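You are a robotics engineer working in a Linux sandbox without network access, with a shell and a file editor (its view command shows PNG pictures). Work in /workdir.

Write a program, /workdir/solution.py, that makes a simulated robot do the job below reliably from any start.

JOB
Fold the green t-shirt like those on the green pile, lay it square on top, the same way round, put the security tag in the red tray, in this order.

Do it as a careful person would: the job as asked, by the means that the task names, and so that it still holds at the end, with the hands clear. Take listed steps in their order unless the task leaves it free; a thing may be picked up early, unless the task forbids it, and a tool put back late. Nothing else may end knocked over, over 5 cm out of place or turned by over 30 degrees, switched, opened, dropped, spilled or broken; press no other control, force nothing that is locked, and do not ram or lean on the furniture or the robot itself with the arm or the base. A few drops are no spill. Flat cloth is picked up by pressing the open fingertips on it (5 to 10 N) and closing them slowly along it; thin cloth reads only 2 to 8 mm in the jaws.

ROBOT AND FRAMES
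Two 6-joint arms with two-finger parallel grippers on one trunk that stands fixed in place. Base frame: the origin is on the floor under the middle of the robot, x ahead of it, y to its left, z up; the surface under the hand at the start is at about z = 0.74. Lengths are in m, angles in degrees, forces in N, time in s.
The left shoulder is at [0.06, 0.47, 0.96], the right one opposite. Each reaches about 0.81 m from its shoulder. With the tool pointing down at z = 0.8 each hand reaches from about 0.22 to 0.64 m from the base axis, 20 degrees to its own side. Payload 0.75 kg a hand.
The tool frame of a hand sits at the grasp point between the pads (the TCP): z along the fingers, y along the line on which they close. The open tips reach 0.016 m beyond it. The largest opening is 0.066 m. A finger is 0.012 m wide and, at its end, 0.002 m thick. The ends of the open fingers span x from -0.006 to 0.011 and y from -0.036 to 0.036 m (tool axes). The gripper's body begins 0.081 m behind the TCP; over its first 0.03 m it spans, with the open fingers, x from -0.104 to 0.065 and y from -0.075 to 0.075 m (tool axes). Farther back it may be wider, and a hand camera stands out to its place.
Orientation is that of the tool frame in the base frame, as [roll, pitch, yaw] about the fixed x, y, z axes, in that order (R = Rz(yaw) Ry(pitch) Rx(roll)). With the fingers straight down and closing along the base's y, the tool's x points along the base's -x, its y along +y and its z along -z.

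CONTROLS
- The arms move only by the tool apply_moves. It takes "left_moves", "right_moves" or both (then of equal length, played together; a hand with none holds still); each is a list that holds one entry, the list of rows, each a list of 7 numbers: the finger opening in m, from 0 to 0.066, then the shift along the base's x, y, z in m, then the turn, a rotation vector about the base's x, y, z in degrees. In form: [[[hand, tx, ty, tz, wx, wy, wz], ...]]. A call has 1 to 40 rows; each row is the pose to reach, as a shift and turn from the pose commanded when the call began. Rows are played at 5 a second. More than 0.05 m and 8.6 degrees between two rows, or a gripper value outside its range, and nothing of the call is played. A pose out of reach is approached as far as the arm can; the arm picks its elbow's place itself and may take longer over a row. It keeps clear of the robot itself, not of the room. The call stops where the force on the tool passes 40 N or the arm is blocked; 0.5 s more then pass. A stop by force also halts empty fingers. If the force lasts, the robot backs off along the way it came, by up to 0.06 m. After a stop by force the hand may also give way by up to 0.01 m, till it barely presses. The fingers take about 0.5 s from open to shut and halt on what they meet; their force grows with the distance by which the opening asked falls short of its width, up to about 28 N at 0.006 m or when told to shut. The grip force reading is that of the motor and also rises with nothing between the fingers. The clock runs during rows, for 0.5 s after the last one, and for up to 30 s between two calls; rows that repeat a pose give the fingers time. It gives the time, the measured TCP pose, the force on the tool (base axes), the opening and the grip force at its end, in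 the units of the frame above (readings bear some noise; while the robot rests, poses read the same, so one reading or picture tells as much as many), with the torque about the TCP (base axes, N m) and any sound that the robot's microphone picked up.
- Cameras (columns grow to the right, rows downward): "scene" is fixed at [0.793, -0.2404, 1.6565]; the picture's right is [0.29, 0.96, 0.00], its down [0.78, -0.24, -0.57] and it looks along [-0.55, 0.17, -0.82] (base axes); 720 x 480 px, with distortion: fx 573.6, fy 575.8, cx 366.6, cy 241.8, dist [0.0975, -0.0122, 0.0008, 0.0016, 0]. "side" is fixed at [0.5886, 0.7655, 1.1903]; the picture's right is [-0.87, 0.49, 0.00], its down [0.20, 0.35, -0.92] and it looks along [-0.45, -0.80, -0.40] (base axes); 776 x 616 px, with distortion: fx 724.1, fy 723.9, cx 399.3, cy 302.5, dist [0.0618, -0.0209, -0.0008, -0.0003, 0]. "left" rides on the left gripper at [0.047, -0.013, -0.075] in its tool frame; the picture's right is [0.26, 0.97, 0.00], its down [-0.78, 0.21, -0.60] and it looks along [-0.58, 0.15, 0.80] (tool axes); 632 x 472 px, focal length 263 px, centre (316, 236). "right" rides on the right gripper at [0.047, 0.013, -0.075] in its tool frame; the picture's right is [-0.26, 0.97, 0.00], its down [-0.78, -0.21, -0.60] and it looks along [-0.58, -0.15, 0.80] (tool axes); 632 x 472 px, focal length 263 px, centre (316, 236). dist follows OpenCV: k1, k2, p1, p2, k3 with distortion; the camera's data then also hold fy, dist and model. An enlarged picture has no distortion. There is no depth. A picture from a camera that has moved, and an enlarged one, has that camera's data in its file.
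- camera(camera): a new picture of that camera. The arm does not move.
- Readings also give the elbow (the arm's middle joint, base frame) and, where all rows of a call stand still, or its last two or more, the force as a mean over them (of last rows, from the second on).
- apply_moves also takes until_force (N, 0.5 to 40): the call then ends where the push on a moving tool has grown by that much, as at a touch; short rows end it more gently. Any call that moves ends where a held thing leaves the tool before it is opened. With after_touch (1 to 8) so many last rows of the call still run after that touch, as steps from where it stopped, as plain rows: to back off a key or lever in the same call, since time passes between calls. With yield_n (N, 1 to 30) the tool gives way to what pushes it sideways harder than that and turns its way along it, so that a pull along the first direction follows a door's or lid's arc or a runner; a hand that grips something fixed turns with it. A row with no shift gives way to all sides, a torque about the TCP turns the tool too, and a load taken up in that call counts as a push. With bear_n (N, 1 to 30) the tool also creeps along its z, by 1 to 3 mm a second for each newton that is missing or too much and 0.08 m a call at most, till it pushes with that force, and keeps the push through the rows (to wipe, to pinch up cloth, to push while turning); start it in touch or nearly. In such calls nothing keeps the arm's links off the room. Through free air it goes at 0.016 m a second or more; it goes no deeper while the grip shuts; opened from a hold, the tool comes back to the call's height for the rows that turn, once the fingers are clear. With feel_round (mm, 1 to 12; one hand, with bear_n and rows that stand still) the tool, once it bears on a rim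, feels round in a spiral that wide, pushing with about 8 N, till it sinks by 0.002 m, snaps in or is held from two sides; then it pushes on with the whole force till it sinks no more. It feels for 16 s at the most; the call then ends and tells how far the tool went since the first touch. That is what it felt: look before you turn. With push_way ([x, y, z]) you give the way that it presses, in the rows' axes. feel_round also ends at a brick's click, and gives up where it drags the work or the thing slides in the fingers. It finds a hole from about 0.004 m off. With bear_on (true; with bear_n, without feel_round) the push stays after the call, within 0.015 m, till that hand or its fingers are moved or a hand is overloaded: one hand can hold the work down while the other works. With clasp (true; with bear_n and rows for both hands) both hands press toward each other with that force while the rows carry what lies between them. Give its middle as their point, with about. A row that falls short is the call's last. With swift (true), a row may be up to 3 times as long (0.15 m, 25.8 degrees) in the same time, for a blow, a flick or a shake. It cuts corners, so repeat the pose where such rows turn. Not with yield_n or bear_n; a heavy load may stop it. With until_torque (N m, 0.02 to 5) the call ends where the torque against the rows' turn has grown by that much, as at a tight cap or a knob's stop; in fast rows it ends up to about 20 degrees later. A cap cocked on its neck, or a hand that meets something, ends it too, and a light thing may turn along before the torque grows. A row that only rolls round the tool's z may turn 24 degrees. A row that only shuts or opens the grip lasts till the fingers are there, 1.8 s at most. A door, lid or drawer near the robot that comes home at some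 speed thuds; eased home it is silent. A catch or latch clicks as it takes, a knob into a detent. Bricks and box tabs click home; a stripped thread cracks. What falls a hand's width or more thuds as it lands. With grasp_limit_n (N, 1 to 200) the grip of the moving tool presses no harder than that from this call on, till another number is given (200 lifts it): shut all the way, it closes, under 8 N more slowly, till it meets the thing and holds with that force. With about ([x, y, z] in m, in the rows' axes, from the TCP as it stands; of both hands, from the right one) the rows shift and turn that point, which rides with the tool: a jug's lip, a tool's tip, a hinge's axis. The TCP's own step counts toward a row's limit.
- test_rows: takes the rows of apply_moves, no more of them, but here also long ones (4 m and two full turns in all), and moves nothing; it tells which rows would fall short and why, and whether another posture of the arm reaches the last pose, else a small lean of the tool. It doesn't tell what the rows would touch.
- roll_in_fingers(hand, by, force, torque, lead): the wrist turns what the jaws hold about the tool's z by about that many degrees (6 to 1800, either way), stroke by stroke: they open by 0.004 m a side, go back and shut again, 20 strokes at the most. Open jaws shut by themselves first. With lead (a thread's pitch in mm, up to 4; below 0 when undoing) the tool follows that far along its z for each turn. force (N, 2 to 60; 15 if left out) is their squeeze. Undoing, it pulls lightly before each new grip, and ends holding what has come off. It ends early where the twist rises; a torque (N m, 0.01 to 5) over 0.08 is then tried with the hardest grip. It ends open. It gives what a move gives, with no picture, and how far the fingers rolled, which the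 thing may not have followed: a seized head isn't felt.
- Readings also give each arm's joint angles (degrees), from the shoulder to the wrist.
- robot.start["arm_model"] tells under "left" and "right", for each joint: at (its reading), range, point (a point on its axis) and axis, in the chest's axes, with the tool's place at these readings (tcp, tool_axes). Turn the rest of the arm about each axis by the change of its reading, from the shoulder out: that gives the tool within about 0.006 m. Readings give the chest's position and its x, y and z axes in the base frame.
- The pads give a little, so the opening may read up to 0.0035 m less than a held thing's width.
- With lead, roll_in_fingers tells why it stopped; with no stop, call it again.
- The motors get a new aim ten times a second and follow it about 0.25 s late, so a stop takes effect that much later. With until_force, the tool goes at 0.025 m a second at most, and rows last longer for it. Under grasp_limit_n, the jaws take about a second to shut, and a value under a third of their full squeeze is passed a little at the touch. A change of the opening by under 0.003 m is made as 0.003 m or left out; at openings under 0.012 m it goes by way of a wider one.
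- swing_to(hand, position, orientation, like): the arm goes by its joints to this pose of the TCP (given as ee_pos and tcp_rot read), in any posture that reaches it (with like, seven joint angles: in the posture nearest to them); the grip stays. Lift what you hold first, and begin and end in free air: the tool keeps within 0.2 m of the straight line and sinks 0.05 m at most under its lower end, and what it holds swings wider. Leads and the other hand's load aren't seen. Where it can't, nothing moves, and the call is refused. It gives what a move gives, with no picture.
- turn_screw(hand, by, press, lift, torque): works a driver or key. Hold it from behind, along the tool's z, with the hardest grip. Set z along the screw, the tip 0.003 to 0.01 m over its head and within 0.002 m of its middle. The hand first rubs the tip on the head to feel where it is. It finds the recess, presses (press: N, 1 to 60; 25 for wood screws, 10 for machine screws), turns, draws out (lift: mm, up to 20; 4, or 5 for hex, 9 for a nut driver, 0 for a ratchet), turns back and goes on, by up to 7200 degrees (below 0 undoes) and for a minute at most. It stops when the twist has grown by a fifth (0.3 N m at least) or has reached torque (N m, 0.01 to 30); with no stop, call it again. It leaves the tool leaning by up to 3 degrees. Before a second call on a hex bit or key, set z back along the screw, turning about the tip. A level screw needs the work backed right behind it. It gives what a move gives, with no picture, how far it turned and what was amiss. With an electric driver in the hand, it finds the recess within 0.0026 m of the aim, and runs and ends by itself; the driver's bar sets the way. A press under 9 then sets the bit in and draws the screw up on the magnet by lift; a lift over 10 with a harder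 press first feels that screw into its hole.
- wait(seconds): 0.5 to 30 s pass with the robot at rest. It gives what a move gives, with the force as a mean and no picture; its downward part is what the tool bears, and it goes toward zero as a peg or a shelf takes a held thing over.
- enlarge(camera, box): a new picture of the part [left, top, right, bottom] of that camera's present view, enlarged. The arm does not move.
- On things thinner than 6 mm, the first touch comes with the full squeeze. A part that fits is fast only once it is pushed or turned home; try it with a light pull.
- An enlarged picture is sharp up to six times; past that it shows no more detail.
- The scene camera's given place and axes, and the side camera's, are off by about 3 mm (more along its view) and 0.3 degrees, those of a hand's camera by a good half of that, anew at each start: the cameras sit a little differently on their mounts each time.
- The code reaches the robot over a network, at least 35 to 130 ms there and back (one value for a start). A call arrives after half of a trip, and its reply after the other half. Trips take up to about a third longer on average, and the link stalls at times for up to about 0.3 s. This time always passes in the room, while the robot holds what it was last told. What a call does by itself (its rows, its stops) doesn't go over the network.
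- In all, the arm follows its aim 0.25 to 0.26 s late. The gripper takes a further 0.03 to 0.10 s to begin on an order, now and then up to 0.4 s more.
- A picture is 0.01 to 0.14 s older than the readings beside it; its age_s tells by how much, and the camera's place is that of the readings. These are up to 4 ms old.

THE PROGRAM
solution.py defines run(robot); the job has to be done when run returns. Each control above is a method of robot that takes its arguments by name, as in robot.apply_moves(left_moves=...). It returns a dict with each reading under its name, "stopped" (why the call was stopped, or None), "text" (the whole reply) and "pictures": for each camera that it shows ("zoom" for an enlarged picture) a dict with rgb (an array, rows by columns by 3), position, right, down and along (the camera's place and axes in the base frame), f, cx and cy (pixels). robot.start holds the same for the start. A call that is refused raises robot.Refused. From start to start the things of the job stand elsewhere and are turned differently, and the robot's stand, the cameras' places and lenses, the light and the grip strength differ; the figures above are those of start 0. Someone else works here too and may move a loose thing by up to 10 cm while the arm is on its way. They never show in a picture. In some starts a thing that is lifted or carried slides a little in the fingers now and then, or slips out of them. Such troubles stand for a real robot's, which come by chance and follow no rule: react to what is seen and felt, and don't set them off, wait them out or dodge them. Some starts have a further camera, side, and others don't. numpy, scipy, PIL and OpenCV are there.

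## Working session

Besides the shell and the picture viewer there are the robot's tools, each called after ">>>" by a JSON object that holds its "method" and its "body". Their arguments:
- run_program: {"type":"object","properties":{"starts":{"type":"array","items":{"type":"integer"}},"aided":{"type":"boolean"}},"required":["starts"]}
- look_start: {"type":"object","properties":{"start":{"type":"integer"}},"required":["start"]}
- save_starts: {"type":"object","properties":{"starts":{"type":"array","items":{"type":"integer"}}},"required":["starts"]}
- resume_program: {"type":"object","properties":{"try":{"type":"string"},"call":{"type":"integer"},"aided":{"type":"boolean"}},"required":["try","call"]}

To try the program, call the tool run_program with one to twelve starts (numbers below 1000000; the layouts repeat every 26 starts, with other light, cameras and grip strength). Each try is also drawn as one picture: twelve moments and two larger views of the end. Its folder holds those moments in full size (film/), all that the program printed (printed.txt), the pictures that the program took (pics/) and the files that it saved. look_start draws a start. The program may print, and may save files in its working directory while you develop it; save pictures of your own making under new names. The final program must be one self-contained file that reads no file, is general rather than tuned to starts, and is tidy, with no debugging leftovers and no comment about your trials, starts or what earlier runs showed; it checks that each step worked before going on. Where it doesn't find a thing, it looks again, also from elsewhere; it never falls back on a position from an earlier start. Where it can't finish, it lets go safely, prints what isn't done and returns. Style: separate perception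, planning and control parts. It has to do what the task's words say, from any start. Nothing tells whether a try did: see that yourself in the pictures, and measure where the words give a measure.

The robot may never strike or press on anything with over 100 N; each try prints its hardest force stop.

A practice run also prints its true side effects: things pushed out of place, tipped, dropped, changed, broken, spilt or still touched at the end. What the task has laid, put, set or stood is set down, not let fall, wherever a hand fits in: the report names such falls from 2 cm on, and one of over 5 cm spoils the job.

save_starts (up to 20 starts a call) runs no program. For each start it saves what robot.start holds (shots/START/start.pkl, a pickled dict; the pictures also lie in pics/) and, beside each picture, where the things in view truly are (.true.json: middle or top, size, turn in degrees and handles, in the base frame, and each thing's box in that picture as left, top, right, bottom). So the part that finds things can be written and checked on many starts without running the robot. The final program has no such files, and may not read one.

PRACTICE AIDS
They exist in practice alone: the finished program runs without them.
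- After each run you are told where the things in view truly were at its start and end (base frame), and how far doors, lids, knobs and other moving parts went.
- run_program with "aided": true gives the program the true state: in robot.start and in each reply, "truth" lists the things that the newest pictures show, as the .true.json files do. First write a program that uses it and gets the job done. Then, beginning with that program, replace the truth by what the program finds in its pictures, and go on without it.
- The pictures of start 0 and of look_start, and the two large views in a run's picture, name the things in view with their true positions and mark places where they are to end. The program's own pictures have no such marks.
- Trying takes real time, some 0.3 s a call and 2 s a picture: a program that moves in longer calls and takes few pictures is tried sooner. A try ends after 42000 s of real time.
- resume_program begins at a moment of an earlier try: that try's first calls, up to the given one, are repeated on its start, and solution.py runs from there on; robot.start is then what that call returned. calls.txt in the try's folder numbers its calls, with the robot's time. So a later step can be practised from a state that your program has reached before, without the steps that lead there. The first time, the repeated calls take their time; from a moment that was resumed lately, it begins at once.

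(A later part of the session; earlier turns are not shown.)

```bash
cd /workdir && cat src/e_job.py
```

```text
# ======================================================================
# The job
# ======================================================================

FOLDING, STACKING, TAG_AWAY = "fold the shirt", "lay it square on the pile", "put the tag in the tray"
PILE_BACK, TRAY_BACK = "put the pile back", "put the tray back"
COLLAR_SLACK = 0.019        # so far the laid shirt's collar may lie off the pile's middle line


class Job:
    def __init__(self, robot):
        self.calibration = Calibration()
        self.arms = Arms(robot, self.calibration)
        self.eyes = Eyes(robot, self.arms, self.calibration)
        self.hands = Hands(self.arms, self.eyes)
        self.undone = {FOLDING, STACKING, TAG_AWAY}
        self.table = self.cloth = self.tag = self.tray = self.tray_home = self.pile_home = None
        self.frame, self.stages = None, {}              # of the spread shirt, and how far its sides are folded
        self.pile = self.top = self.top_height = None   # the frames of the pile and of the shirt on top
        self.stretches = 0                              # later ones try other tips of the shirt
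        self.beneath = None                             # the pile as seen from the shirt, once that is laid on it

    def persist(self, step, *args, tries=3, then=None):
        """Does a step; after trouble lets go and does it anew."""
        for left in reversed(range(tries)):
            try:
                return step(*args)
            except Trouble:
                self.hands.let_go()
                if not left:
                    raise
                if then:
                    then()

    # ---------------------------------------------------------------- looking

    def calibrate(self):
        """Looks over the table and measures the arms' errors on what stands there; returns the pictures.

        It is done again if the pictures disagree, as when a thing is moved meanwhile."""
        for _ in range(3):
            views = []
            for index, poses in enumerate(zip(*(survey_poses(hand) for hand in HANDS))):
                views += self.hands.views_from(dict(zip(HANDS, poses)))
                views += [self.eyes.view(name) for name in self.eyes.fixed if index == 3]
            self.eyes.learn_fingers(views)
            self.calibration.fit(views)
            self.pile = find_pile([view for view in views if view.name in HANDS])
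            views += self.look_at_pile()
            if self.calibration.fit(views) < 1.5:
                break
        return views

    def survey(self):
        """Finds the table's edges and all things on it."""
        views = self.calibrate()
        self.table = Table(*table_edges(views))
        views = [view for view in views if view.name in HANDS]
        self.top, self.top_height = find_top_shirt(views, self.pile) or (self.top, self.top_height)
        self.pile = self.pile_home = self.top
        self.tray, self.tag = (self.find(kind, None, views) for kind in ("tray", "tag"))
        self.cloth = self.cloth_in(views) or self.look()

    def views_of(self, x, y):
        """Pictures of a place from above, by the hands that reach there."""
        return [view for holds in lookouts(x, y) for view in self.hands.views(holds)]

    def views_over(self, pile, along):
        return [view for pose in overhead_poses(pile, along) for view in self.hands.views_from({"right": pose})]

    def cloth_in(self, views):
        return find_cloth(views, [block(PILE_SIZE[0] + 0.035, PILE_SIZE[1] + 0.03, self.pile, PILE_TOP + 0.003)])

    def look(self, spot=None):
        """Looks at the shirt anew: where it is expected, else to both sides."""
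        x, y = self.table.spread[:2] - [SHIRT_LENGTH / 2, 0.0] if spot is None else spot[:2]
        for place in ((x, np.clip(y, -0.15, 0.15)), (0.45, -0.3), (0.45, 0.3)):
            cloth = self.cloth_in(self.views_of(*place))
            if cloth:
                self.cloth, self.frame = cloth, None if self.frame is None else cloth.fit(self.frame, self.stages)
                return cloth
        raise Trouble("the shirt is not to be seen")

    def find(self, kind, near, views=()):
        """The tray or the tag: in some pictures, else looked for around its last place, else all over the table."""
        state = find_thing(views, kind, near)
        if state is None and near is not None:
            state = find_thing(self.views_of(*near[:2]), kind, near)
        for y in (-0.45, 0.0, 0.35, -0.65):
            if state is None:
                state = find_thing(self.views_of(0.42, y), kind)
        if state is None:
            raise Trouble(f"the {kind} is not to be seen")
        return state

    def look_at_pile(self):
        """Finds the pile by its top shirt, near its last place or else along the table; returns the pictures."""
        last = [] if self.pile is None else [self.pile]
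        for place in last + [np.array([0.5, y, 0.0]) for y in (-0.2, -0.4, -0.6)]:
            views = self.views_over(place, -0.035)
            found = find_top_shirt(views, place)
            if found is not None:
                self.top, self.top_height = found
                self.pile = self.top if self.beneath is None else frame_from(self.beneath, self.top)
                return views
        raise Trouble("the pile is not to be seen")

    # ---------------------------------------------------------------- the tray, the tag and the pile

    def approach(self, kind, state, hand, stages):
        """Comes down to the tray or the tag through the Holds that stages gives for it; follows it if it has moved."""
        stage, searched = 0, False
        for _ in range(8):
            holds = stages(state)
            if stage == 0:
                self.hands.travel({**self.hands.idle(), hand: carrying(hand, *holds[0])})
            else:
                self.hands.place(hand, carrying(hand, *holds[stage]))
            before, seen = state, find_thing([self.eyes.view(hand)], kind, state)
            if seen is None and not searched:
                state, stage, searched = self.find(kind, state), 0, True
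                continue
            state = state if seen is None else seen
            stage = stage + 1 if distance(state[:2], before[:2]) < 0.02 else 0
            if stage == len(holds):
                return state
        raise Trouble(f"the {kind} could not be approached")

    def move_tray(self, goal):
        """Lifts the tray a little by its left wall and sets it down in another frame."""
        def over(frame, spot, z):
            yaw = wrap(2 * frame[2]) / 2
            return Hold(at(placed(spot, (*frame[:2], yaw)), TABLE_Z + z), yaw)

        wall = (0.0, TRAY_SIZE[1] / 2 - 0.003)
        start = self.tray = self.approach("tray", self.tray, "left", lambda frame: [over(frame, (-0.01, 0.01), 0.2)])
        self.tray_home = start if self.tray_home is None else self.tray_home
        self.undone.add(TRAY_BACK)
        self.hands.must({"left": [to(carrying("left", *over(start, wall, 0.055)), 0.04)]})
        self.hands.grasp("left", over(start, wall, 0.013), 0.0005)
        self.hands.bring("left", [over(start, wall, 0.025), over(goal, wall, 0.025)])
        self.hands.set_down("left", over(goal, wall, 0.015), 0.035)
        self.tray = self.find("tray", goal)
        if distance(self.tray[:2], goal[:2]) > 0.025 or abs(wrap(2 * (self.tray[2] - goal[2]))) > 30.0:
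            raise Trouble("the tray does not stand where it should")

    def move_tag(self, hand, goal):
        """Carries the tag low over the table to a spot, or into the tray if the goal is that."""
        pile = Box(self.pile, PILE_SIZE, PILE_TOP + 0.01 if self.beneath is None else STACK_TOP + 0.005)
        tray = Box(self.tray, TRAY_SIZE, TABLE_Z + TRAY_SIZE[2])
        around = ([pile], goal[2]) if goal is self.tray else ([pile, tray],)
        holds = []

        def stages(tag):
            if not holds or distance(holds[0].tip[:2], tag[:2]) > 0.02:
                holds[:] = level_holds(hand, self.table.tag_way(hand, tag, goal, pile, tray), *around)
            return [holds[0]._replace(tip=at(tag, TABLE_Z + z)) for z in (0.12, 0.045)]

        self.tag = self.approach("tag", self.tag, hand, stages)
        self.hands.grasp(hand, holds[0]._replace(tip=at(self.tag, holds[0].tip[2])), 0.03)
        self.hands.bring(hand, holds[1:-1])
        self.tag = np.r_[goal[:2], 0.0]
        self.hands.set_down(hand, holds[-1], OPEN)

    def slide_pile(self, goal):
        """Presses on the pile and slides it into a frame."""
        for within in (0.012, 0.015, 0.025, 0.035):
            way, turn = goal[:2] - self.pile[:2], wrap(goal[2] - self.pile[2])
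            if near_to(self.pile, goal, within, 500.0 * within):
                return
            if within == 0.035:
                raise Trouble("the pile did not slide into place")
            self.undone.add(PILE_BACK)
            self.hands.slide(self.pile, goal[:2] + 0.012 * unit(way), PILE_TOP, 1.08 * turn)
            self.pile = goal
            self.look_at_pile()

    def push_pile(self, goal):
        """Pushes the pile into a frame by its sides, so that the shirt on top stays as it lies."""
        for count in range(8):
            if near_to(self.pile, goal, 0.02 + 0.002 * count, 12.0 + count):
                break
            push = pile_push(self.pile, goal, self.tag)
            if push is None:
                break
            self.hands.push("right", push[1])
            self.pile = push[0]
            self.look_at_pile()

    def make_room(self):
        """Moves the tray, the tag and the pile out of the shirt's way."""
        berth = self.table.tray_berth(self.tray)
        if berth is not None:
            self.persist(self.move_tray, berth)
        aside = self.table.pile_berth(self.pile_home)
        berth = self.table.tag_berth(self.tag, [self.pile_home, aside, self.table.pile_dock(aside)])
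        if berth is not None:
            self.persist(self.move_tag, "right", berth)
            self.tag = self.find("tag", self.tag)
        self.persist(self.slide_pile, aside, then=self.look_at_pile)

    def put_back(self):
        """Returns the pile and the tray to their places."""
        if PILE_BACK in self.undone:
            move = self.slide_pile if self.beneath is None else self.push_pile
            self.persist(move, self.pile_home, then=self.look_at_pile)
            if near_to(self.pile, self.pile_home, 0.045, 27.0):
                self.undone.remove(PILE_BACK)
        if TRAY_BACK in self.undone:
            self.persist(self.move_tray, self.tray_home)
            self.undone.remove(TRAY_BACK)

    def put_tag_in_tray(self):
        for _ in range(7):
            self.tray, self.tag = self.find("tray", self.tray), self.find("tag", self.tag)
            if (np.abs(seen_from(self.tag[:2], self.tray)) < np.array(TRAY_SIZE[:2]) / 2 - 0.015).all():
                return self.undone.remove(TAG_AWAY)
            try:
                self.move_tag(*self.table.tag_leg(self.tag, self.tray, self.pile))
            except Trouble:
                self.hands.let_go()
        raise Trouble("the tag did not get into the tray")

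    # ---------------------------------------------------------------- spreading

    def take(self, plan, opening=0.036):
        """Pinches the shirt as a plan says; looks and plans anew if it has moved or is missed."""
        for attempt in range(3):
            pinches = plan(self.cloth)
            if not pinches or None in pinches:
                raise Trouble("the shirt is out of reach")
            views = self.hands.hover(pinches, opening)
            there = all(self.cloth.still_in(view, pinch.spot) for view, pinch in zip(views, pinches))
            if (there or attempt or self.hands.holding) and self.hands.pinch(pinches, opening):
                return pinches
            if self.hands.holding:
                break
            self.look(self.cloth.centre)
        raise Trouble("the shirt could not be pinched")

    def fetch(self, handle):
        """Brings the tip that a handle picks within the left hand's reach; returns the handle that picks it there.

        A heap is slid; a shirt that is too wide for that is drawn by the tip."""
        shift = [max(0.5, self.table.near + 0.22), self.table.y + 0.05] - handle(self.cloth)
        if self.cloth.outline[:, 1].max() + shift[1] < self.table.y + 0.27:
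            spot = points_of(self.cloth.field < 0.8 * self.cloth.field.min()).mean(0)
            self.hands.slide(spot, spot + shift, TABLE_Z + 0.025)
            self.look(spot + shift)
            return handle
        if nearer_hand(handle(self.cloth)) == "left":
            return handle
        pinch, = self.take(lambda cloth: [tip_pinch(cloth, "right", handle(cloth))], 0.044)
        x, y = max(self.table.near + 0.04, 0.32), self.table.y
        self.hands.carry({"right": [at(pinch.spot, 0.9), (0.56, y - 0.12, 1.2), (0.58, y - 0.12, 1.16),
                                    (x + 0.12, y - 0.04, 0.95), (x, y + 0.04, 0.765)]})
        self.hands.release(opening=0.04)
        self.look()
        return lambda cloth: min(cloth.tips(), key=lambda tip: distance(tip, (x - 0.01, y + 0.05)))

    def stretch(self, rank):
        """Hangs the shirt from a tip, takes the tip farthest from that too, and lays it out between them."""
        def handle(cloth):
            return cloth.handle(rank)

        first = tip_pinch(self.cloth, "left", handle(self.cloth))
        fetched = self.fetch(handle) if first is None or first.lean > 30.0 else handle
        first, = self.take(lambda cloth: [tip_pinch(cloth, "left", fetched(cloth))], 0.044)
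        x, y = max(0.48, self.table.near + 0.2), self.table.y
        self.hands.carry({"left": [at(first.spot, 0.9), (x, y - 0.08, 1.23), (x, y - 0.1, 1.19),
                                   (x, y + 0.06, 0.98), (x, y + 0.27, 0.8)]})
        self.cloth = self.cloth_in(self.hands.views({"right": Hold((x - 0.15, y - 0.16, 1.08), 0.0)}))
        if not self.cloth:
            raise Trouble("the shirt is not to be seen")
        held = self.arms.tip("left")[:2]
        second, = self.take(lambda cloth: [tip_pinch(cloth, "right", cloth.trailing(held))], 0.044)
        half = min(0.22, distance(second.spot[:2], held) / 2 + 0.025)
        start = max(self.table.near + 0.02, 0.27)
        path = ((x - 0.06, 0.95), (start, 1.1), (start, 1.06), (start + 0.15, 0.92), (start + 0.35, 0.765))
        self.hands.carry({hand: [(ahead, y + SIDE[hand] * half, z) for ahead, z in path] for hand in HANDS})
        # The right sleeve is turned in on top, so that it cannot end up under the shirt.
        tuck = ((0.005, 0.03, 0.8), (0.015, 0.08, 0.8), (0.025, 0.115, 0.775))
        self.hands.carry({"right": [(start + 0.35 - back, y - half + inward, z) for back, inward, z in tuck]}, 0.14)
        self.hands.release(opening=0.04)

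    def lay_by_hem(self, hem):
        """Lifts the shirt by the corners of its hem and draws it out flat toward the robot."""
        self.take(lambda cloth: hem_pinches(cloth, hem))
        span = HEM_WIDTH - 0.034
        y, end = self.table.y, self.table.spread[0] - SHIRT_LENGTH + 0.02
        top = TABLE_Z + SHIRT_LENGTH + 0.025
        far, farther = farthest_for_both(y, span, top), farthest_for_both(y, span, top - 0.06)
        path = ((hem[0] + 0.05, 0.86, 0), (far - 0.2, top - 0.1, 0), (far - 0.1, top, 0), (far, top, 0),
                (farther, top - 0.06, 0), ((farther + end) / 2 + 0.02, 0.93, 20), (end + 0.05, 0.785, 15),
                (end, TABLE_Z + 0.015, 0))
        self.hands.carry({hand: [Hold((x, y + SIDE[hand] * span / 2, z), -90.0 * SIDE[hand], lean, 0.0)
                                 for x, z, lean in path] for hand in HANDS})
        self.hands.release((-0.008, 0.0))

    def spread(self):
        """Works on the shirt until it lies flat, face down, with its hem toward the robot."""
        lays, amiss = 0, False
        for _ in range(10):
            hem = None if amiss else hem_to_lift(self.cloth)
            if hem is None:
                self.stretches += 1
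                self.stretch(max(self.stretches - 2, 0) % 3)
            elif hem[0] < self.table.near + 0.004:
                spot = placed([0.2, 0.0], hem)
                self.hands.slide(spot, spot + [0.07, 0.0], TABLE_Z + 0.008)
                hem = None
            else:
                self.lay_by_hem(hem)
            cloth = self.look()
            lays, amiss = 0 if hem is None else lays + 1, False
            if lays:
                frame = cloth.fit(self.table.spread, {})
                share = cloth.share(placed(BODY_OUTLINE, frame), self.table.near)
                collar_out = frame[0] > self.table.spread[0] - 0.028 and (cloth.collar_depth(frame) > 0.006 or lays > 2)
                amiss = cloth.printed or share < (0.905 if lays > 1 else 0.7) or lays > 3
                if not amiss and collar_out and (share > 0.94 or lays > 1):
                    self.frame = frame
                    return
        raise Trouble("the shirt did not spread")

    # ---------------------------------------------------------------- folding

    def fold_over(self, plan, side, stage):
        """Takes a point of one side of the shirt over to its goal, if a plan finds one; the side is then at a stage."""
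        if not plan(self.cloth):
            return
        pinch, = self.take(plan)
        self.hands.carry({pinch.hand: fold_path(pinch, self.arms.tip(pinch.hand))}, 0.16)
        self.hands.release(-0.012 * side * across(direction(self.frame[2])))
        self.stages[side] = stage
        self.look()

    def fold_corner(self, side):
        self.fold_over(lambda cloth: corner_fold(cloth, self.frame, side, self.table.near), side, "corner in")

    def fold_in(self, side, part):
        self.fold_over(lambda cloth: side_fold(cloth, self.frame, side, self.table.near, part), side, "all in")

    def fold_sleeve(self, side, extent):
        self.fold_in(side, SLEEVE)
        self.fold_over(lambda cloth: sleeve_tuck(self.frame, side, extent), side, "all in")

    def fold_sides(self):
        """Folds in the hem's corners, the sleeves and what still stands out; a strip as wide as the pile is left."""
        self.persist(self.push_on, max(self.table.near - 0.01, NEAREST_X - 0.025), then=self.look)
        extents = {side: self.cloth.sleeve_extent(self.frame, side) for side in (1, -1)}
        for side in (1, -1):
            self.persist(self.fold_corner, side, then=self.look)
        for side in (1, -1):
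            self.persist(self.fold_sleeve, side, extents[side], then=self.look)
        for side in (1, -1):
            self.persist(self.fold_in, side, ANYWHERE, then=self.look)
        self.persist(self.push_on, max(self.table.near - 0.01, NEAREST_X + 0.003), then=self.look)

    def strip(self):
        """The frame of the strip that the side folds have left."""
        frame, widths = self.cloth.strip(self.frame)
        if widths.min() < 0.115 or widths.max() > PILE_SIZE[1] + 0.04:
            raise Trouble("the shirt does not lie as a strip")
        return frame

    def push_on(self, nearest):
        """Slides the shirt away from the robot if its hem lies nearer than it can be pinched."""
        short = nearest - (self.frame[0] - SHIRT_LENGTH)
        if short > 0.0:
            shift = np.array([short + 0.03, 0.0])
            spot = placed([-0.14, 0.0], self.frame)
            spot[0] = min(spot[0], 0.61 - shift[0])
            self.hands.slide(spot, spot + shift, TABLE_Z + (0.015 if self.stages else 0.008))
            self.frame = self.frame + np.r_[shift, 0.0]
            self.look()

    def fold_half(self):
        """Lays the hem on the shoulders; returns the frame of the package, x toward its collar."""
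        nearest = max(NEAREST_X, self.table.near + 0.008)
        pinches = self.take(lambda cloth: end_pinches(cloth, self.strip(), -0.38, -1, 0.01, nearest))
        frame = self.strip()
        paths = half_fold(self.cloth, frame, pinches)
        self.hands.carry(paths, 0.14)
        self.hands.release(0.012 * direction(frame[2]))
        package, size = self.look(paths["left"][-1].tip[:2] - [0.08, 0.07]).box(frame[2])
        if np.abs(size + SETTLING - PILE_SIZE).max() > 0.028:
            raise Trouble("the shirt did not fold in half")
        self.frame = None
        return package

    # ---------------------------------------------------------------- stacking

    def turn_round(self, package):
        """Slides the package nearer, its crease turned away from the robot; returns its frame, x toward the crease."""
        for _ in range(3):
            if distance(package[:2], self.table.turning[:2]) > 0.04:
                self.hands.slide(package, self.table.turning, TABLE_Z + 0.012)
                package = self.look(self.table.turning).box(package[2])[0]
        package = package - [0.0, 0.0, 180.0]
        for goal in (self.table.turning, self.table.lifting, self.table.lifting):
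            turn = wrap(goal[2] - package[2])
            if distance(package[:2], goal[:2]) > 0.025 or abs(turn) > 14.0:
                self.hands.slide(package, goal, TABLE_Z + 0.012, 1.08 * turn)
                package = self.look(goal).box(goal[2])[0]
        return package

    def lay_on_pile(self, package):
        """Lifts the package by its crease and draws it onto the pile from beyond, collar side up."""
        def plan(cloth):
            return end_pinches(cloth, cloth.box(package[2])[0], 0.05, 1, 0.01)

        if plan(self.cloth) is None:
            raise Trouble("the folded shirt is out of reach")
        self.persist(self.slide_pile, self.table.pile_dock(self.pile, hull(self.cloth.outline), plan(self.cloth)[1]),
                     then=self.look_at_pile)
        pinches = self.take(plan, 0.044)
        transfer = Transfer(*self.cloth.box(package[2]), pinches)
        self.hands.carry(transfer.lift(self.pile), 0.12)
        self.drape(transfer)
        self.hands.release(-0.014 * direction(self.pile[2]), 0.03)
        self.look_at_stack()

    def drape(self, transfer):
        self.hands.settle(HANDS, 0.004)
        self.hands.carry(transfer.lay(self.pile), 0.12)

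    def look_at_stack(self):
        """Finds how the shirt lies on the pile, which has stayed in its place, and whether that is square."""
        pile = self.pile
        views = self.look_at_pile()
        if self.top_height < PILE_TOP + 0.008 or distance(self.top[:2], pile[:2]) > 0.07:
            raise Trouble("the shirt does not lie on the pile")
        self.pile, self.beneath = pile, frame_in(pile, self.top)
        views += self.views_over(pile, 0.06)
        self.undone.add(STACKING)
        if max(abs(collar_offset(self.top, pile)), overhang(views, pile).max()) < 0.025:
            self.undone.remove(STACKING)
        return views

    def square_up(self):
        """Slides the chest of the laid shirt until its collar lies on the pile's middle line."""
        for _ in range(2):
            if abs(collar_offset(self.top, self.pile)) > COLLAR_SLACK:
                self.hands.slide(*collar_slide(self.top, self.pile), STACK_TOP - 0.01)
                self.look_at_stack()

    # ---------------------------------------------------------------- all steps

    def fold_and_stack(self):
        self.make_room()
        self.persist(self.spread, then=self.look)
        self.fold_sides()
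        package = self.persist(self.fold_half, then=self.look)
        self.undone.discard(FOLDING)
        self.lay_on_pile(self.turn_round(package))

    def begin_anew(self):
        self.undone.add(FOLDING)
        self.frame, self.stages, self.stretches = None, {}, 0
        if distance(self.look().centre, self.pile[:2]) < PILE_SIZE[0] / 2:
            raise Trouble("the shirt lies in disorder on the pile")

    def do(self):
        self.persist(self.survey, tries=2)
        try:
            self.persist(self.fold_and_stack, then=self.begin_anew)
            self.persist(self.square_up, then=self.look_at_stack)
        finally:
            self.put_back()
        self.put_tag_in_tray()


def run(robot):
    job = Job(robot)
    try:
        job.do()
        job.hands.travel(job.hands.idle())
    except (Trouble, robot.Refused) as trouble:
        print(f"Stopped: {trouble}")
        job.hands.let_go()
    if job.undone:
        print("Not done:", "; ".join(sorted(job.undone)))
```

```bash
cd /workdir && cat src/d_control.py; cat dev/force.py; cat dev/hooks.py | head -80
```

```text
# ======================================================================
# Control: the arms and the cameras
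# ======================================================================

Step = namedtuple("Step", "p R grip speed", defaults=(None, None, None, 0.24))
ROW_TIME, MOST_ROWS = 0.2, 40


class Arms:
    """Moves the hands to true poses and keeps track of what they were last told."""

    def __init__(self, robot, calibration):
        self.robot, self.calibration = robot, calibration
        self.state = robot.start
        self.aim = {hand: self.read(hand) for hand in HANDS}
        self.wish = dict(self.aim)
        self.grip = {hand: OPEN for hand in HANDS}

    def read(self, hand):
        turn = Rotation.from_euler("xyz", self.state[hand + "_tcp_rot"], degrees=True)
        return Pose(np.array(self.state[hand + "_ee_pos"]), turn.as_matrix())

    def pose(self, hand):
        return self.calibration.arms[hand].true(self.read(hand))

    def goal(self, hand):
        return self.calibration.arms[hand].true(self.aim[hand])

    def tip(self, hand):
        pose = self.pose(hand)
        return pose.p + TIP * pose.R[:, 2]

    def width(self, hand):
        return self.state[hand + "_width"]

    def rows(self, steps):
        """Read-frame poses and openings, row by row, for lists of steps that the hands take together."""
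        poses = {hand: self.goal(hand) for hand in steps}
        rows = {hand: [] for hand in steps}
        for together in zip(*steps.values()):
            count, legs = 1, {}
            for hand, step in zip(steps, together):
                start = poses[hand]
                end = Pose(start.p if step.p is None else np.asarray(step.p, float),
                           start.R if step.R is None else step.R)
                turn = turn_vector(end.R @ start.R.T)
                count = max(count, distance(end.p, start.p) / (step.speed * ROW_TIME), np.linalg.norm(turn) / 7.8)
                legs[hand], poses[hand] = (start, end.p - start.p, turn), end
                if step.grip is not None:
                    self.grip[hand] = step.grip
            count = int(np.ceil(count - 1e-6))
            for hand, (start, shift, turn) in legs.items():
                for part in np.arange(1, count + 1) / count:
                    pose = Pose(start.p + shift * part, turn_matrix(turn * part) @ start.R)
                    rows[hand].append((self.calibration.arms[hand].read(pose), self.grip[hand]))
        return self.spaced(rows)

    def spaced(self, rows):
        """The same rows, with more between those that lie too far apart."""
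        result = {hand: [] for hand in rows}
        last = {hand: self.aim[hand] for hand in rows}
        for together in zip(*rows.values()):
            legs = {hand: (pose.p - last[hand].p, turn_vector(pose.R @ last[hand].R.T), grip)
                    for hand, (pose, grip) in zip(rows, together)}
            count = max(int(max(np.linalg.norm(shift) / 0.0498, np.linalg.norm(turn) / 8.5)) + 1
                        for shift, turn, _ in legs.values())
            for hand, (shift, turn, grip) in legs.items():
                result[hand] += [(Pose(last[hand].p + shift * part, turn_matrix(turn * part) @ last[hand].R), grip)
                                 for part in np.arange(1, count + 1) / count]
                last[hand] = result[hand][-1][0]
        return result

    def move(self, steps, **options):
        """Plays {hand: [Step, ...]}, and goes on after rows that fall short; returns why it stopped, or None."""
        rows = self.rows(steps)
        self.wish.update({hand: rows[hand][-1][0] for hand in rows})
        stopped = short = None
        while not stopped and all(rows.values()):
            moves = {hand + "_moves": [[[float(grip), *map(float, pose.p - self.aim[hand].p),
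                                         *map(float, turn_vector(pose.R @ self.aim[hand].R.T))]
                                        for pose, grip in rows[hand][:MOST_ROWS]]] for hand in rows}
            self.state = self.robot.apply_moves(**moves, **options)
            stopped, short = self.state["stopped"], re.search(r"out of reach\D*(\d+)", self.state["text"])
            played = max(int(short[1]), 1) if short else MOST_ROWS
            self.aim.update({hand: rows[hand][:played][-1][0] for hand in rows})
            rows = {hand: rows[hand][played:] for hand in rows}
        for hand in rows:
            self.take_up(hand, 1.0 if stopped or "bear_n" in options else 0.0 if short else 0.4)
        return stopped

    def miss(self, hand):
        return distance(self.wish[hand].p, self.read(hand).p)

    def correct(self, hands):
        """Takes out what some hands have come to rest short of their last poses."""
        for hand in hands:
            self.take_up(hand, 1.0)
        return self.move({hand: [to(self.calibration.arms[hand].true(self.wish[hand])), Step()] for hand in hands})

    def take_up(self, hand, share):
        """Moves the pose that a hand is believed to be told toward the one that it reads."""
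        aim, read = self.aim[hand], self.read(hand)
        self.aim[hand] = Pose(aim.p + share * (read.p - aim.p),
                              turn_matrix(share * turn_vector(read.R @ aim.R.T)) @ aim.R)

    def force(self, hand):
        return float(np.linalg.norm(self.state[hand + "_wrist_force"]))


class Eyes:
    """Takes pictures and gives them their true camera poses."""

    def __init__(self, robot, arms, calibration):
        self.robot, self.arms, self.calibration = robot, arms, calibration
        self.fixed = [name for name in ("scene", "side") if name in robot.start["pictures"]]
        self.fingers = {}

    def view(self, name):
        picture = self.robot.camera(camera=name)["pictures"][name]
        view = View(name, picture, self.arms.read(name) if name in HANDS else None)
        view.pose = self.calibration.camera(view)
        if name in self.fingers:
            view.hide(self.fingers[name])
        return view

    def learn_fingers(self, views):
        """The open fingers are what stays dark in all pictures of a hand's camera."""
        for hand in HANDS:
            own = [view for view in views if view.name == hand]
            dark = np.max([view.image.max(2) for view in own], axis=0) < 0.45
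            self.fingers[hand] = grown(opened(dark, 2), 4)
            for view in own:
                view.hide(self.fingers[hand])


def to(pose, grip=None, speed=0.24):
    return Step(pose.p, pose.R, grip, speed)


class Hands:
    """What the hands do with things: look at them, pinch, carry and let go."""

    SAFE_Z = TABLE_Z + 0.14

    def __init__(self, arms, eyes):
        self.arms, self.eyes = arms, eyes
        self.yaw = {hand: 0.0 for hand in HANDS}
        self.holding = set()

    def must(self, steps, **options):
        stopped = self.arms.move(steps, **options)
        if stopped:
            raise Trouble(stopped)
        if "bear_n" not in options and self.settle(steps, 0.045) > 0.06:
            raise Trouble("a hand fell short of its pose")

    def settle(self, hands, within=0.002):
        """Corrects hands that rest farther than so much off their poses and press on nothing; returns the miss left."""
        for _ in range(2):
            off = [hand for hand in hands if self.arms.miss(hand) > within and self.arms.force(hand) < 22.0]
            stopped = off and self.arms.correct(off)
            if stopped:
                raise Trouble(stopped)
        return max(self.arms.miss(hand) for hand in hands)

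    def place(self, hand, pose):
        """Takes a hand exactly to a pose."""
        self.must({hand: [to(pose, None, 0.12), Step()]})
        self.settle([hand])

    def travel(self, poses, grip=OPEN, rest=0):
        """Takes empty hands to poses, rising clear of the table's things first, and rests there for some rows."""
        steps = {}
        for hand, pose in poses.items():
            now = self.arms.goal(hand)
            tip = now.p + TIP * now.R[:, 2]
            clear = raised(hand, now, self.SAFE_Z - tip[2]) if tip[2] < self.SAFE_Z - 0.01 else now
            opening = grip[hand] if isinstance(grip, dict) else grip
            steps[hand] = [to(clear), to(halfway(hand, clear, pose), opening), to(pose)] + [Step()] * rest
        self.must(steps)

    def resting(self, hand):
        return carrying(hand, np.array([0.33, 0.4 * SIDE[hand], 1.06]), 0.0)

    def idle(self):
        """The resting poses of the hands that hold no cloth."""
        return {hand: self.resting(hand) for hand in HANDS if hand not in self.holding}

    def views(self, holds):
        """Pictures from hands that stand as some Holds say."""
        return self.views_from({hand: carrying(hand, drawn_in(hand, hold.tip, 0.62), *hold[1:])
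                                for hand, hold in holds.items()})

    def views_from(self, poses):
        self.travel({**self.idle(), **poses}, rest=1)
        return [self.eyes.view(hand) for hand in poses]

    def hover(self, pinches, opening):
        """Brings hands over their spots while an idle hand gets out of the way; returns what they see."""
        poses = self.idle()
        for pinch in pinches:
            above = pinch.spot + 0.06 * UP - 0.04 * tool(pinch.yaw, pinch.lean)[:, 2]
            poses[pinch.hand] = carrying(pinch.hand, above, pinch.yaw, pinch.lean)
            self.yaw[pinch.hand] = pinch.yaw
        self.travel(poses, {hand: opening if hand in [p.hand for p in pinches] else OPEN for hand in poses})
        return [self.eyes.view(pinch.hand) for pinch in pinches]

    def pinch(self, pinches, opening):
        """Presses the open fingertips on cloth and closes them slowly along it; lets go again unless all hold."""
        def descent(height, speed):
            return {p.hand: [to(tip_pose(p.spot + height * UP, tool(p.yaw, p.lean)), None, speed)] for p in pinches}

        hands = {p.hand for p in pinches}
        self.must(descent(0.035, 0.17))
        self.settle(sorted(hands), 0.012)
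        self.must(descent(0.004, 0.08))
        closing = [Step(grip=part * opening) for part in (1, 1, 0.75, 0.5, 0.25, 0, 0)]
        stopped = self.arms.move({p.hand: closing for p in pinches}, bear_n=6, push_way=[0, 0, -1])
        self.holding |= hands
        if not stopped and min(self.arms.width(hand) for hand in hands) > 0.001:
            return True
        self.release(opening=opening, hands=hands)
        return False

    def check_hold(self):
        for hand in self.holding:
            if self.arms.width(hand) < 0.001:
                raise Trouble(f"the {hand} hand holds no cloth")

    def carry(self, paths, speed=0.24, **options):
        """Moves holding hands through lists of Holds, or of points for their fingertips."""
        steps = {hand: [] for hand in paths}
        for hand, path in paths.items():
            for hold in path:
                hold = hold if isinstance(hold, Hold) else Hold(hold)
                self.yaw[hand] = self.yaw[hand] if hold.yaw is None else hold.yaw
                pose = carrying(hand, np.asarray(hold.tip, float), self.yaw[hand], *hold[2:])
                steps[hand].append(to(pose, None, speed))
        self.must(steps, **options)
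        self.check_hold()

    def release(self, away=(0.0, 0.0), opening=0.026, hands=None):
        """Opens holding hands and draws them off the cloth."""
        hands = hands or self.holding
        self.holding = self.holding - hands
        self.must({hand: [Step(grip=opening), Step(), Step(self.arms.goal(hand).p + at(away, 0.012), speed=0.1),
                          to(raised(hand, self.arms.goal(hand), 0.1, away))] for hand in hands})

    def let_go(self):
        """After trouble: lowers over the table what the hands may still hold, opens them and lifts them clear."""
        tips = {hand: self.arms.tip(hand) for hand in self.holding if self.arms.width(hand) > 0.001}
        lowered = {hand: [to(carrying(hand, at(np.maximum(tip[:2], [0.42, -1.0]), STACK_TOP), self.yaw[hand]))]
                   for hand, tip in tips.items() if tip[2] > STACK_TOP + 0.02}
        if lowered:
            self.arms.move(lowered)
        self.holding = set()
        clear = {hand: raised(hand, self.arms.goal(hand), 0.05) for hand in HANDS}
        self.arms.move({hand: [Step(grip=0.056), Step(), to(clear[hand])] for hand in HANDS}, grasp_limit_n=200)

    def slide(self, start, end, z, turn=0.0):
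        """Presses the open fingertips on a soft thing of height z and slides and turns it on the table."""
        hand, poses = pressing(np.asarray(start[:2]), np.asarray(end[:2]), z, turn)
        self.travel({**self.idle(), hand: raised(hand, poses[0], 0.1)})
        self.must({hand: [to(raised(hand, poses[0], 0.03)), to(poses[0], None, 0.08)]})
        self.must({hand: [Step()] * 3 + [to(pose, None, 0.1) for pose in poses[1:]] + [Step()]},
                  bear_n=4, push_way=[0, 0, -1])
        self.must({hand: [to(raised(hand, self.arms.goal(hand), height), None, 0.15) for height in (0.03, 0.1)]})

    def push(self, hand, poses):
        """Lowers the open hand beside a thing, takes it through some poses and lifts it out."""
        self.travel({**self.idle(), hand: raised(hand, poses[0], 0.13)})
        self.must({hand: [to(raised(hand, poses[0], 0.1))]})
        self.place(hand, poses[0])
        leaving = [Step(), to(poses[-1], None, 0.1), to(raised(hand, poses[-1], 0.13), None, 0.15)]
        self.must({hand: [to(pose, None, 0.07) for pose in poses[1:-1]] + leaving})

    def grasp(self, hand, hold, least):
        """Lowers the open hand about a rigid thing, closes it gently and checks that it holds it."""
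        self.place(hand, carrying(hand, *hold))
        self.yaw[hand] = hold.yaw
        self.must({hand: [Step(grip=0.0), Step()]}, grasp_limit_n=15)
        if self.arms.width(hand) < least:
            raise Trouble(f"the {hand} hand closed on nothing")

    def bring(self, hand, holds, speed=0.15):
        """Carries a rigid thing through some Holds and checks that it is still held."""
        width = self.arms.width(hand)
        self.place(hand, carrying(hand, *holds[0]))
        self.must({hand: [to(carrying(hand, *hold), None, speed) for hold in holds[1:]]})
        if self.arms.width(hand) < min(0.5 * width, width - 0.001):
            raise Trouble(f"the {hand} hand lost what it held")

    def set_down(self, hand, hold, opening):
        """Lowers a rigid thing until it stands, opens the hand and lifts it off."""
        self.place(hand, carrying(hand, *hold))
        self.must({hand: [Step()] * 5}, bear_n=3, push_way=[0, 0, -1])
        self.must({hand: [Step(grip=opening), Step(), to(raised(hand, self.arms.goal(hand), 0.06), None, 0.15)]},
                  grasp_limit_n=200)
def _variant(s,r,*a):
    global HEM_FOLDED,FORWARD
    v='F' if layout() in (0,2,6,9,12,14) else 'S'; trace('variant',v)
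    HEM_FOLDED,FORWARD={'F':(0.178,0.025),'S':(0.172,0.005)}[v]
_wrap(Job,'__init__',after=_variant)
def _do(J):
    J.persist(J.survey,tries=2); J.fold_and_stack()
Job.do=_do
import traceback
def _wrap(cls,name,before=None,after=None):
    if not hasattr(cls,name): return
    f=getattr(cls,name)
    def g(self,*a,**k):
        if before: before(self,*a,**k)
        r=f(self,*a,**k)
        if after: after(self,r,*a,**k)
        return r
    setattr(cls,name,g)
STAGE=['start']
def _stage(n): 
    def b(self,*a,**k): STAGE[0]=n; trace('==',n)
    return b
for _n,_t in (('fetch','fetch'),('stretch','stretch'),('lay_by_hem','flat'),('fold_sides','side'),('fold_half','half'),('turn_round','turn'),('lay_on_pile','drape'),('move_tray','tray'),('move_tag','tag')): _wrap(Job,_n,before=_stage(_t))
def _cl(self,r,views):
    shot(STAGE[0]+('1' if len(views)==1 else ''),views,lines=[r.outline[::3]] if r else []); state('seen',self.arms)
def truths(tag):
    if SPY.truth: trace(tag,[(t['name'][:6],np.round(t['centre'],3).tolist(),t.get('yaw')) for t in SPY.truth if 'centre' in t and t['name'] in('folded green t-shirt','red tray','security tag')])
_wrap(Job,'cloth_in',after=_cl)
_wrap(Job,'survey',after=lambda s,r: trace('cal',round(CALERR[0],2),'edges',round(s.table.near,3),round(s.table.left,3),'place',s.table.spread,'pile',s.pile,'tray',s.tray,'tag',s.tag))
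_wrap(Hands,'pinch',before=lambda s,p,*o: trace('pinch',*[f'{q.hand} {q.spot} {q.yaw:.0f} {q.lean:.0f}' for q in p]),after=lambda s,r,*a: state('pinched '+str(r),s.arms))
_wrap(Hands,'carry',after=lambda s,r,*a,**k: state('carried',s.arms))
_wrap(Hands,'slide',before=lambda s,*a: trace('slide',*a),after=lambda s,r,*a,**k: state('slid',s.arms))

_wrap(Job,'find',after=lambda s,r,k,*a: (trace('found',k,r),truths('  true')))
_wrap(Job,'look_at_pile',after=lambda s,r: (trace('pile',s.pile,round(s.top_height,3)),truths('  true')))
LASTV=[None]
_wrap(Job,'views_of',after=lambda s,r,*a:LASTV.__setitem__(0,r))
def judge(tag):
    if not SPY.truth: return
    t=SPY.shirt(); p=[x for x in SPY.truth if x['name']=='folded green t-shirt' and 'centre' in x and x['centre'][2]>0.785]
    if p:
        f=np.r_[p[0]['centre'][:2],p[0]['yaw']+90]; r=lambda q:np.round(1000*seen_from(np.array(q)[...,:2],f)).astype(int).tolist()
        trace('JUDGE',tag,'pile',f,'corners',r(t['corners']),'neck',r(t['neck']),'own',r(t['own_corners']),'top',t['top_z'],'open',t['lies_open'])
def _onpile(s,r,*a):
    shot('onpile',r,lines=[rectangle(*PILE_SIZE,s.pile)],z=PILE_TOP+0.015); judge(STAGE[0])
    trace('STACK',frame_in(s.top,s.pile),'collar',round(collar_offset(s.top,s.pile),3),'over',overhang(r,s.pile),'h',round(s.top_height,3))
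_wrap(Job,'look_at_stack',after=_onpile)
_wrap(Job,'look_at_pile',after=lambda s,r: STAGE[0] in('back','tray','check') and s.beneath is not None and _onpile(s,r))
_wrap(Job,'square_up',before=_stage('square')); _wrap(Job,'lies_square',before=_stage('check'))
_wrap(Hands,'push',before=lambda s,h,p:trace('push',np.round(p[0].p,3),np.round(p[-2].p,3)),after=lambda s,r,*a:state('pushed',s.arms))
_pp=pile_push
def pile_push(*a):
    r=_pp(*a); trace('pushplan',a[0],'->',r and r[0],'goal',a[1]); return r
_wrap(Cloth,'sleeve_extent',after=lambda s,r,f,side:trace('reach',side,round(r,3)))
_wrap(Arms,'correct',before=lambda s,hs:[trace('FAR',h,np.round(s.read(h).p-s.wish[h].p,3),np.round(s.wish[h].p,2)) for h in hs if s.miss(h)>0.045])
def peek(J):
    for n in ('scene','right'):
        J.eyes.robot.camera(camera=n)
        if any(t['name']=='green t-shirt' for t in SPY.truth): break
    t=SPY.shirt(); q=lambda p:np.round(1000*np.r_[seen_from(p[:2],J.pile),np.array(p[2:])-PILE_TOP]).astype(int).tolist()
    return dict(hands=[q(J.arms.tip(h)) for h in HANDS],neck=q(t['neck']),own=[q(c) for c in t['own_corners']],corners=[q(c) for c in t['corners']],top=t['top_z'])
_wrap(Job,'put_back',before=_stage('back'))
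_wrap(Job,'approach',after=lambda s,r,k,*a:(trace('approached',k,r)))
_wrap(Hands,'grasp',after=lambda s,r,h,*a:trace('grasped',h,s.arms.tip(h),s.arms.width(h)))
_wrap(Hands,'let_go',before=lambda s:trace('LETGO',traceback.format_exc().strip().split('\n')[-1][-90:]))
_wrap(Cloth,'collar_depth',after=lambda s,r,*a:trace('collar',round(r,4)))
_wrap(Table,'pile_dock',after=lambda s,r,*a:trace('dock',r))
_wrap(Cloth,'fit',after=lambda s,r,*a,**k: trace('fit',r,'share',round(s.share(placed(BODY_OUTLINE,r),JOB[0].table.near),3)))
_wrap(Cloth,'box',after=lambda s,r,*a,**k: trace('box',*r))
_wrap(Cloth,'strip',after=lambda s,r,*a,**k: trace('strip',r[0],np.round(r[1][::2],3)))
_wrap(Cloth,'still_in',after=lambda s,r,*a,**k: r or trace('MOVED?'))
JOB=[None]
_wrap(Job,'__init__',after=lambda s,r,*a: JOB.__setitem__(0,s))
_run=run
def run(robot):
    robot=spy(robot)
    try: _run(robot)
    except Exception: trace(traceback.format_exc()); print(traceback.format_exc()[-300:])
def _dump(name):
    def b(J,*a,**k):
        d={k_:v for k_,v in J.__dict__.items() if k_ in('pile','tray','tag','pile_home','tray_home','top','top_height','beneath','frame','stages','undone')}
        pickle.dump(dict(job=d,arms={h:J.calibration.arms[h].values for h in HANDS},mounts=J.calibration.mounts,edges=(J.table.near,J.table.left),
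            fingers={h:np.packbits(m) for h,m in J.eyes.fingers.items()},aim={h:tuple(J.arms.aim[h]) for h in HANDS},grip=J.arms.grip,yaw=J.hands.yaw,mask=np.packbits(J.cloth.mask),args=a,state={k_:v for k_,v in J.arms.state.items() if k_!='pictures'}),open(f's{SPY.n:03d}_{name}.st','wb'))
    return b
for _n in ('fold_sides','fold_half','turn_round','lay_on_pile','square_up','put_back'): _wrap(Job,_n,before=_dump(_n))
_wrap(Arms,'correct',before=lambda s,hs:any(s.miss(h)>0.08 for h in hs) and trace('TEXT',' '.join(l for l in s.state['text'].split('\n') if not l.startswith(('left_','right_','chest','time_s')))[:400].replace('\n',' ')))
_wrap(Job,'drape',before=lambda s,*a:trace('HANG',peek(s)))
_wrap(Hands,'must',before=lambda s,st,**k:k.get('bear_n')==3 and trace('setdown0',[np.round(s.arms.tip(h),3) for h in st]),after=lambda s,r,st,**k:k.get('bear_n')==3 and trace('setdown1',[(np.round(s.arms.tip(h),3),s.arms.width(h)) for h in st]))
```

```bash
cd /workdir && grep -n "^class \|^def \|^[A-Z_, ]* = " src/b_vision.py && sed -n '/^HALF_SHIRT\|^SHIRT_LENGTH/,/^def find_cloth/p' src/b_vision.py | head -230
```

```text
7:UNKNOWN, PLAIN, GREEN, RED, ORANGE, BLUE, GREY = range(7)
8:CELL = 0.002
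9:MAP_ORIGIN = np.array([0.08, -0.9])
10:MAP_SHAPE = (470, 860)
13:def disc(radius):
17:def grown(mask, radius):
21:def opened(mask, radius):
25:def closed(mask, radius):
29:def blobs(mask, least):
36:def round_part(mask):
43:def colour_classes(image, ceiling):
57:class View:
123:def map_points(z):
128:def points_of(mask):
132:def cells_of(points):
136:def value_at(layer, points):
143:def region(polygon):
149:def rectangle(length, width, frame=(0.0, 0.0, 0.0)):
153:def signed_distance(mask):
159:def outline_of(mask):
164:def colour_map(views, colours, z, solids=()):
181:TRAY_SIZE = (0.14, 0.10, 0.03)
182:TAG_RADIUS, TAG_HEIGHT = 0.023, 0.023
183:PILE_SIZE, PILE_TOP = (0.229, 0.189), TABLE_Z + 0.062
184:STACK_TOP = PILE_TOP + 0.032        # with the folded shirt on it
185:PRINT_BACK = 0.045          # the orange print lies this far behind the middle of a folded shirt
186:HALF_FOLDED = np.array([(0.098, 0.0), (0.112, 0.045), (0.088, 0.091), (-0.114, 0.091), (-0.114, 0.0)])
187:RIM = np.array([direction(angle) for angle in range(0, 360, 30)])
192:def rounded_rectangle(length, width, radius, z):
198:SHAPES = {
206:def sighting(view, kind, blob, z, whole):
223:def sightings_in(view):
254:def agreeing(sightings, kind, within):
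260:def misfit(seen, state, camera):
269:def locate(group):
284:def find_thing(views, kind, near=None, within=0.16):
291:class Calibration:
294:    ARM_SPREAD = np.r_[1.0, 1.0, 1.5, 4.0, 3.0, 3.0, [0.2] * 3, [0.002] * 3]
295:    MOUNT_SPREAD = np.r_[[0.3] * 3, [0.003] * 3]
345:def table_edges(views):
370:def block(length, width, frame, top):
375:def fit_outline(field, points, guess, spread=(0.05, 0.05, 20.0), scale=0.004):
386:def along_path(corners, step=0.01):
393:def green_patches(views, z, solids=()):
399:def find_pile(views):
410:def overhang(views, pile):
418:def find_top_shirt(views, near):
444:SHIRT_LENGTH, HEM_WIDTH = 0.43, 0.314
445:FOLD = PILE_SIZE[1] / 2 - 0.0035    # the sides are folded a little narrow, since they give way as the shirt is lifted
446:HEM_FOLDED = 0.178                  # at the hem they are folded so that the corners nearly meet
447:SETTLING = 0.006                    # a package grows by so much as it is laid on the pile
448:HEM_MISFIT = 0.008
449:HALF_SHIRT = np.array([(-0.014, 0.0), (-0.011, 0.028), (0.0, 0.045), (-0.012, 0.057), (-0.045, 0.13),
454:def both_halves(points):
458:class Cloth:
577:def find_cloth(views, solids, z=TABLE_Z + 0.004):
SHIRT_LENGTH, HEM_WIDTH = 0.43, 0.314
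FOLD = PILE_SIZE[1] / 2 - 0.0035    # the sides are folded a little narrow, since they give way as the shirt is lifted
HEM_FOLDED = 0.178                  # at the hem they are folded so that the corners nearly meet
SETTLING = 0.006                    # a package grows by so much as it is laid on the pile
HEM_MISFIT = 0.008
HALF_SHIRT = np.array([(-0.014, 0.0), (-0.011, 0.028), (0.0, 0.045), (-0.012, 0.057), (-0.045, 0.13),
                       (-0.105, 0.24), (-0.19, 0.195), (-0.188, 0.16), (-SHIRT_LENGTH, HEM_WIDTH / 2),
                       (-SHIRT_LENGTH, 0.0)])


def both_halves(points):
    return np.vstack([points, np.asarray(points)[::-1] * [1, -1]])


class Cloth:
    """The loose shirt as it is seen from above."""

    def __init__(self, mask, printed):
        self.mask, self.printed = mask, printed
        self.field = signed_distance(mask)
        self.outline = outline_of(mask)
        self.centre = points_of(mask).mean(0)
        self.area = mask.sum() * CELL ** 2

    def share(self, polygon, near_edge):
        """The part of a polygon, as far as it lies on the table, that the cloth covers."""
        inside = region(np.maximum(polygon, [near_edge + 0.005, -1.0]))
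        return (inside & self.mask).sum() / max(inside.sum(), 1)

    def inward(self, point, radius=0.03):
        """The way into the cloth from a point of its outline."""
        cells = points_of(self.mask)
        return unit(cells[np.linalg.norm(cells - point, axis=1) < radius].mean(0) - point)

    def tips(self):
        """The points that stand out from the bulk, the sharpest first."""
        out = value_at(signed_distance(opened(self.mask, 0.045 / CELL)), self.outline)
        out = ndimage.gaussian_filter1d(out + 0.1 * np.linalg.norm(self.outline - self.centre, axis=1), 2, mode="wrap")
        peaks = np.flatnonzero(out == ndimage.maximum_filter1d(out, 41, mode="wrap"))
        return self.outline[peaks[np.argsort(-out[peaks])]]

    def hems(self):
        """Frames of straight edges as wide as the hem with square sides, x into the cloth, with their misfit."""
        half = HEM_WIDTH / 2
        shape = along_path([(0.12, half), (0.0, half), (0.0, -half), (0.12, -half)])
        found = []
        for yaw in range(0, 360, 20):
            local = seen_from(self.outline, (0.0, 0.0, yaw))
            end = local[local[:, 0] < local[:, 0].min() + 0.08]
            guess = np.r_[placed([local[:, 0].min() + 0.02, (end[:, 1].min() + end[:, 1].max()) / 2], (0, 0, yaw)), yaw]
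            frame = fit_outline(self.field, shape, guess)
            if all(distance(frame[:2], other[:2]) > 0.05 for _, other in found):
                found.append((self.misfit(placed(shape, frame)), frame))
        return sorted(found, key=lambda item: item[0])

    def handle(self, rank):
        """The tip to hang the shirt from: its left sleeve's if it lies open enough to tell, else one by its rank."""
        misfit, hem = self.hems()[0] if self.area > 0.1 else (1.0, None)
        if misfit > HEM_MISFIT:
            return self.tips().take(rank, axis=0, mode="wrap")
        return self.outline[np.argmax(seen_from(self.outline, hem) @ (0.5, -1.0 if self.printed else 1.0))]

    def trailing(self, held):
        """The point of the outline farthest from where the shirt is held, rather one near the robot."""
        return max(self.outline, key=lambda point: distance(point, held) - 0.35 * point[0])

    def corner(self, frame, way):
        """The point of the outline that lies farthest out one way, near the origin of a frame."""
        near = self.outline[np.linalg.norm(self.outline - frame[:2], axis=1) < 0.07]
        return near[np.argmax(seen_from(near, frame) @ way)] if len(near) else np.asarray(frame[:2])

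    def fit(self, guess, stages):
        """The frame of the spread shirt; stages tells for its sides, +1 and -1, how far they are folded."""
        shoulder = along_path(HALF_SHIRT[3:5])
        sides = {None: [shoulder, along_path([HALF_SHIRT[7], (-0.38, HEM_WIDTH / 2)])],
                 "corner in": [shoulder, along_path([(-0.22, 0.145), (-0.38, 0.095)])],
                 "all in": [along_path([(-0.05, FOLD), (-0.3, FOLD)])]}
        collar = along_path(np.vstack([HALF_SHIRT[:4], [(-0.022, 0.08)]]), 0.004)
        shape = np.vstack([np.vstack([collar, *sides[stages.get(side)]]) * [1, side] for side in (1, -1)])
        frames = [fit_outline(self.field, shape, start) for start in (guess, self.collar_end(guess))]
        return min(frames, key=lambda frame: self.misfit(placed(shape, frame)))

    def misfit(self, points):
        return np.minimum(np.abs(value_at(self.field, points)), 0.03).mean()

    def collar_end(self, frame):
        """A frame moved along its axis to the far end of the cloth."""
        local = seen_from(points_of(self.mask), frame)
        local = local[np.abs(local[:, 1]) < max(0.15, np.abs(local[:, 1]).min() + 0.05)]
        end = local[:, 0].max()
        shoulders = local[local[:, 0] > end - 0.04, 1]
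        return np.r_[placed([end, (shoulders.min() + shoulders.max()) / 2], frame), frame[2]]

    def edge(self, frame, point, way):
        """The last point of cloth on the ray from a point along a way, all in a frame."""
        ray = np.asarray(point) + np.outer(np.arange(0.3, -0.05, -CELL / 2), way)
        return ray[np.argmax(value_at(self.field, placed(ray, frame)) < 0)]

    def sleeve_extent(self, frame, side):
        """How far the sleeve on one side stands out from the middle line."""
        local = seen_from(self.outline, frame)
        return (side * local[local[:, 0] > -0.22, 1]).max()

    def collar_depth(self, frame):
        """How far the lower of the collar's points stands out beyond the neck between them."""
        ends = [np.array([self.edge(frame, (-0.05, v), (1.0, 0.0))[0] for v in np.linspace(*span, 9)])
                for span in ((-0.064, -0.03), (-0.02, 0.02), (0.03, 0.064))]
        return min(ends[0].max(), ends[2].max()) - np.median(ends[1])

    def strip(self, frame):
        """The frame on the middle line of the shirt with its sides folded in, and its widths along it."""
        lengths = np.linspace(-0.06, -0.38, 17)
        sides = np.array([[self.edge(frame, (u, 0.0), (0.0, side))[1] for u in lengths] for side in (1, -1)])
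        slope, offset = np.polyfit(lengths, sides.mean(0), 1)
        return np.r_[placed([0.0, offset], frame), frame[2] + np.degrees(np.arctan(slope))], sides[0] - sides[1]

    def box(self, yaw):
        """The frame and size of the rectangle, turned about as given, that fits the cloth best."""
        def tightest(angle):
            local = seen_from(self.outline, (0.0, 0.0, angle))
            low, high = np.percentile(local, (4, 96), axis=0)
            return np.prod(high - low), np.r_[placed((low + high) / 2, (0.0, 0.0, angle)), angle], high - low

        return min((tightest(angle) for angle in yaw + np.arange(-40.0, 40.5)), key=lambda box: box[0])[1:]

    def still_in(self, view, spot):
        """Whether a picture shows the cloth around a spot where it was."""
        cells = spot[:2] + CELL * 2 * (np.indices((31, 31)).transpose(1, 2, 0) - 15)
        classes = view.sample(view.classes, np.dstack([cells, np.full(cells.shape[:2], spot[2] + 0.004)]))
        depth = value_at(self.field, cells)
        return ((classes == PLAIN) & (depth < -0.012) | (classes == GREEN) & (depth > 0.03)).mean() < 0.08


def find_cloth(views, solids, z=TABLE_Z + 0.004):
```

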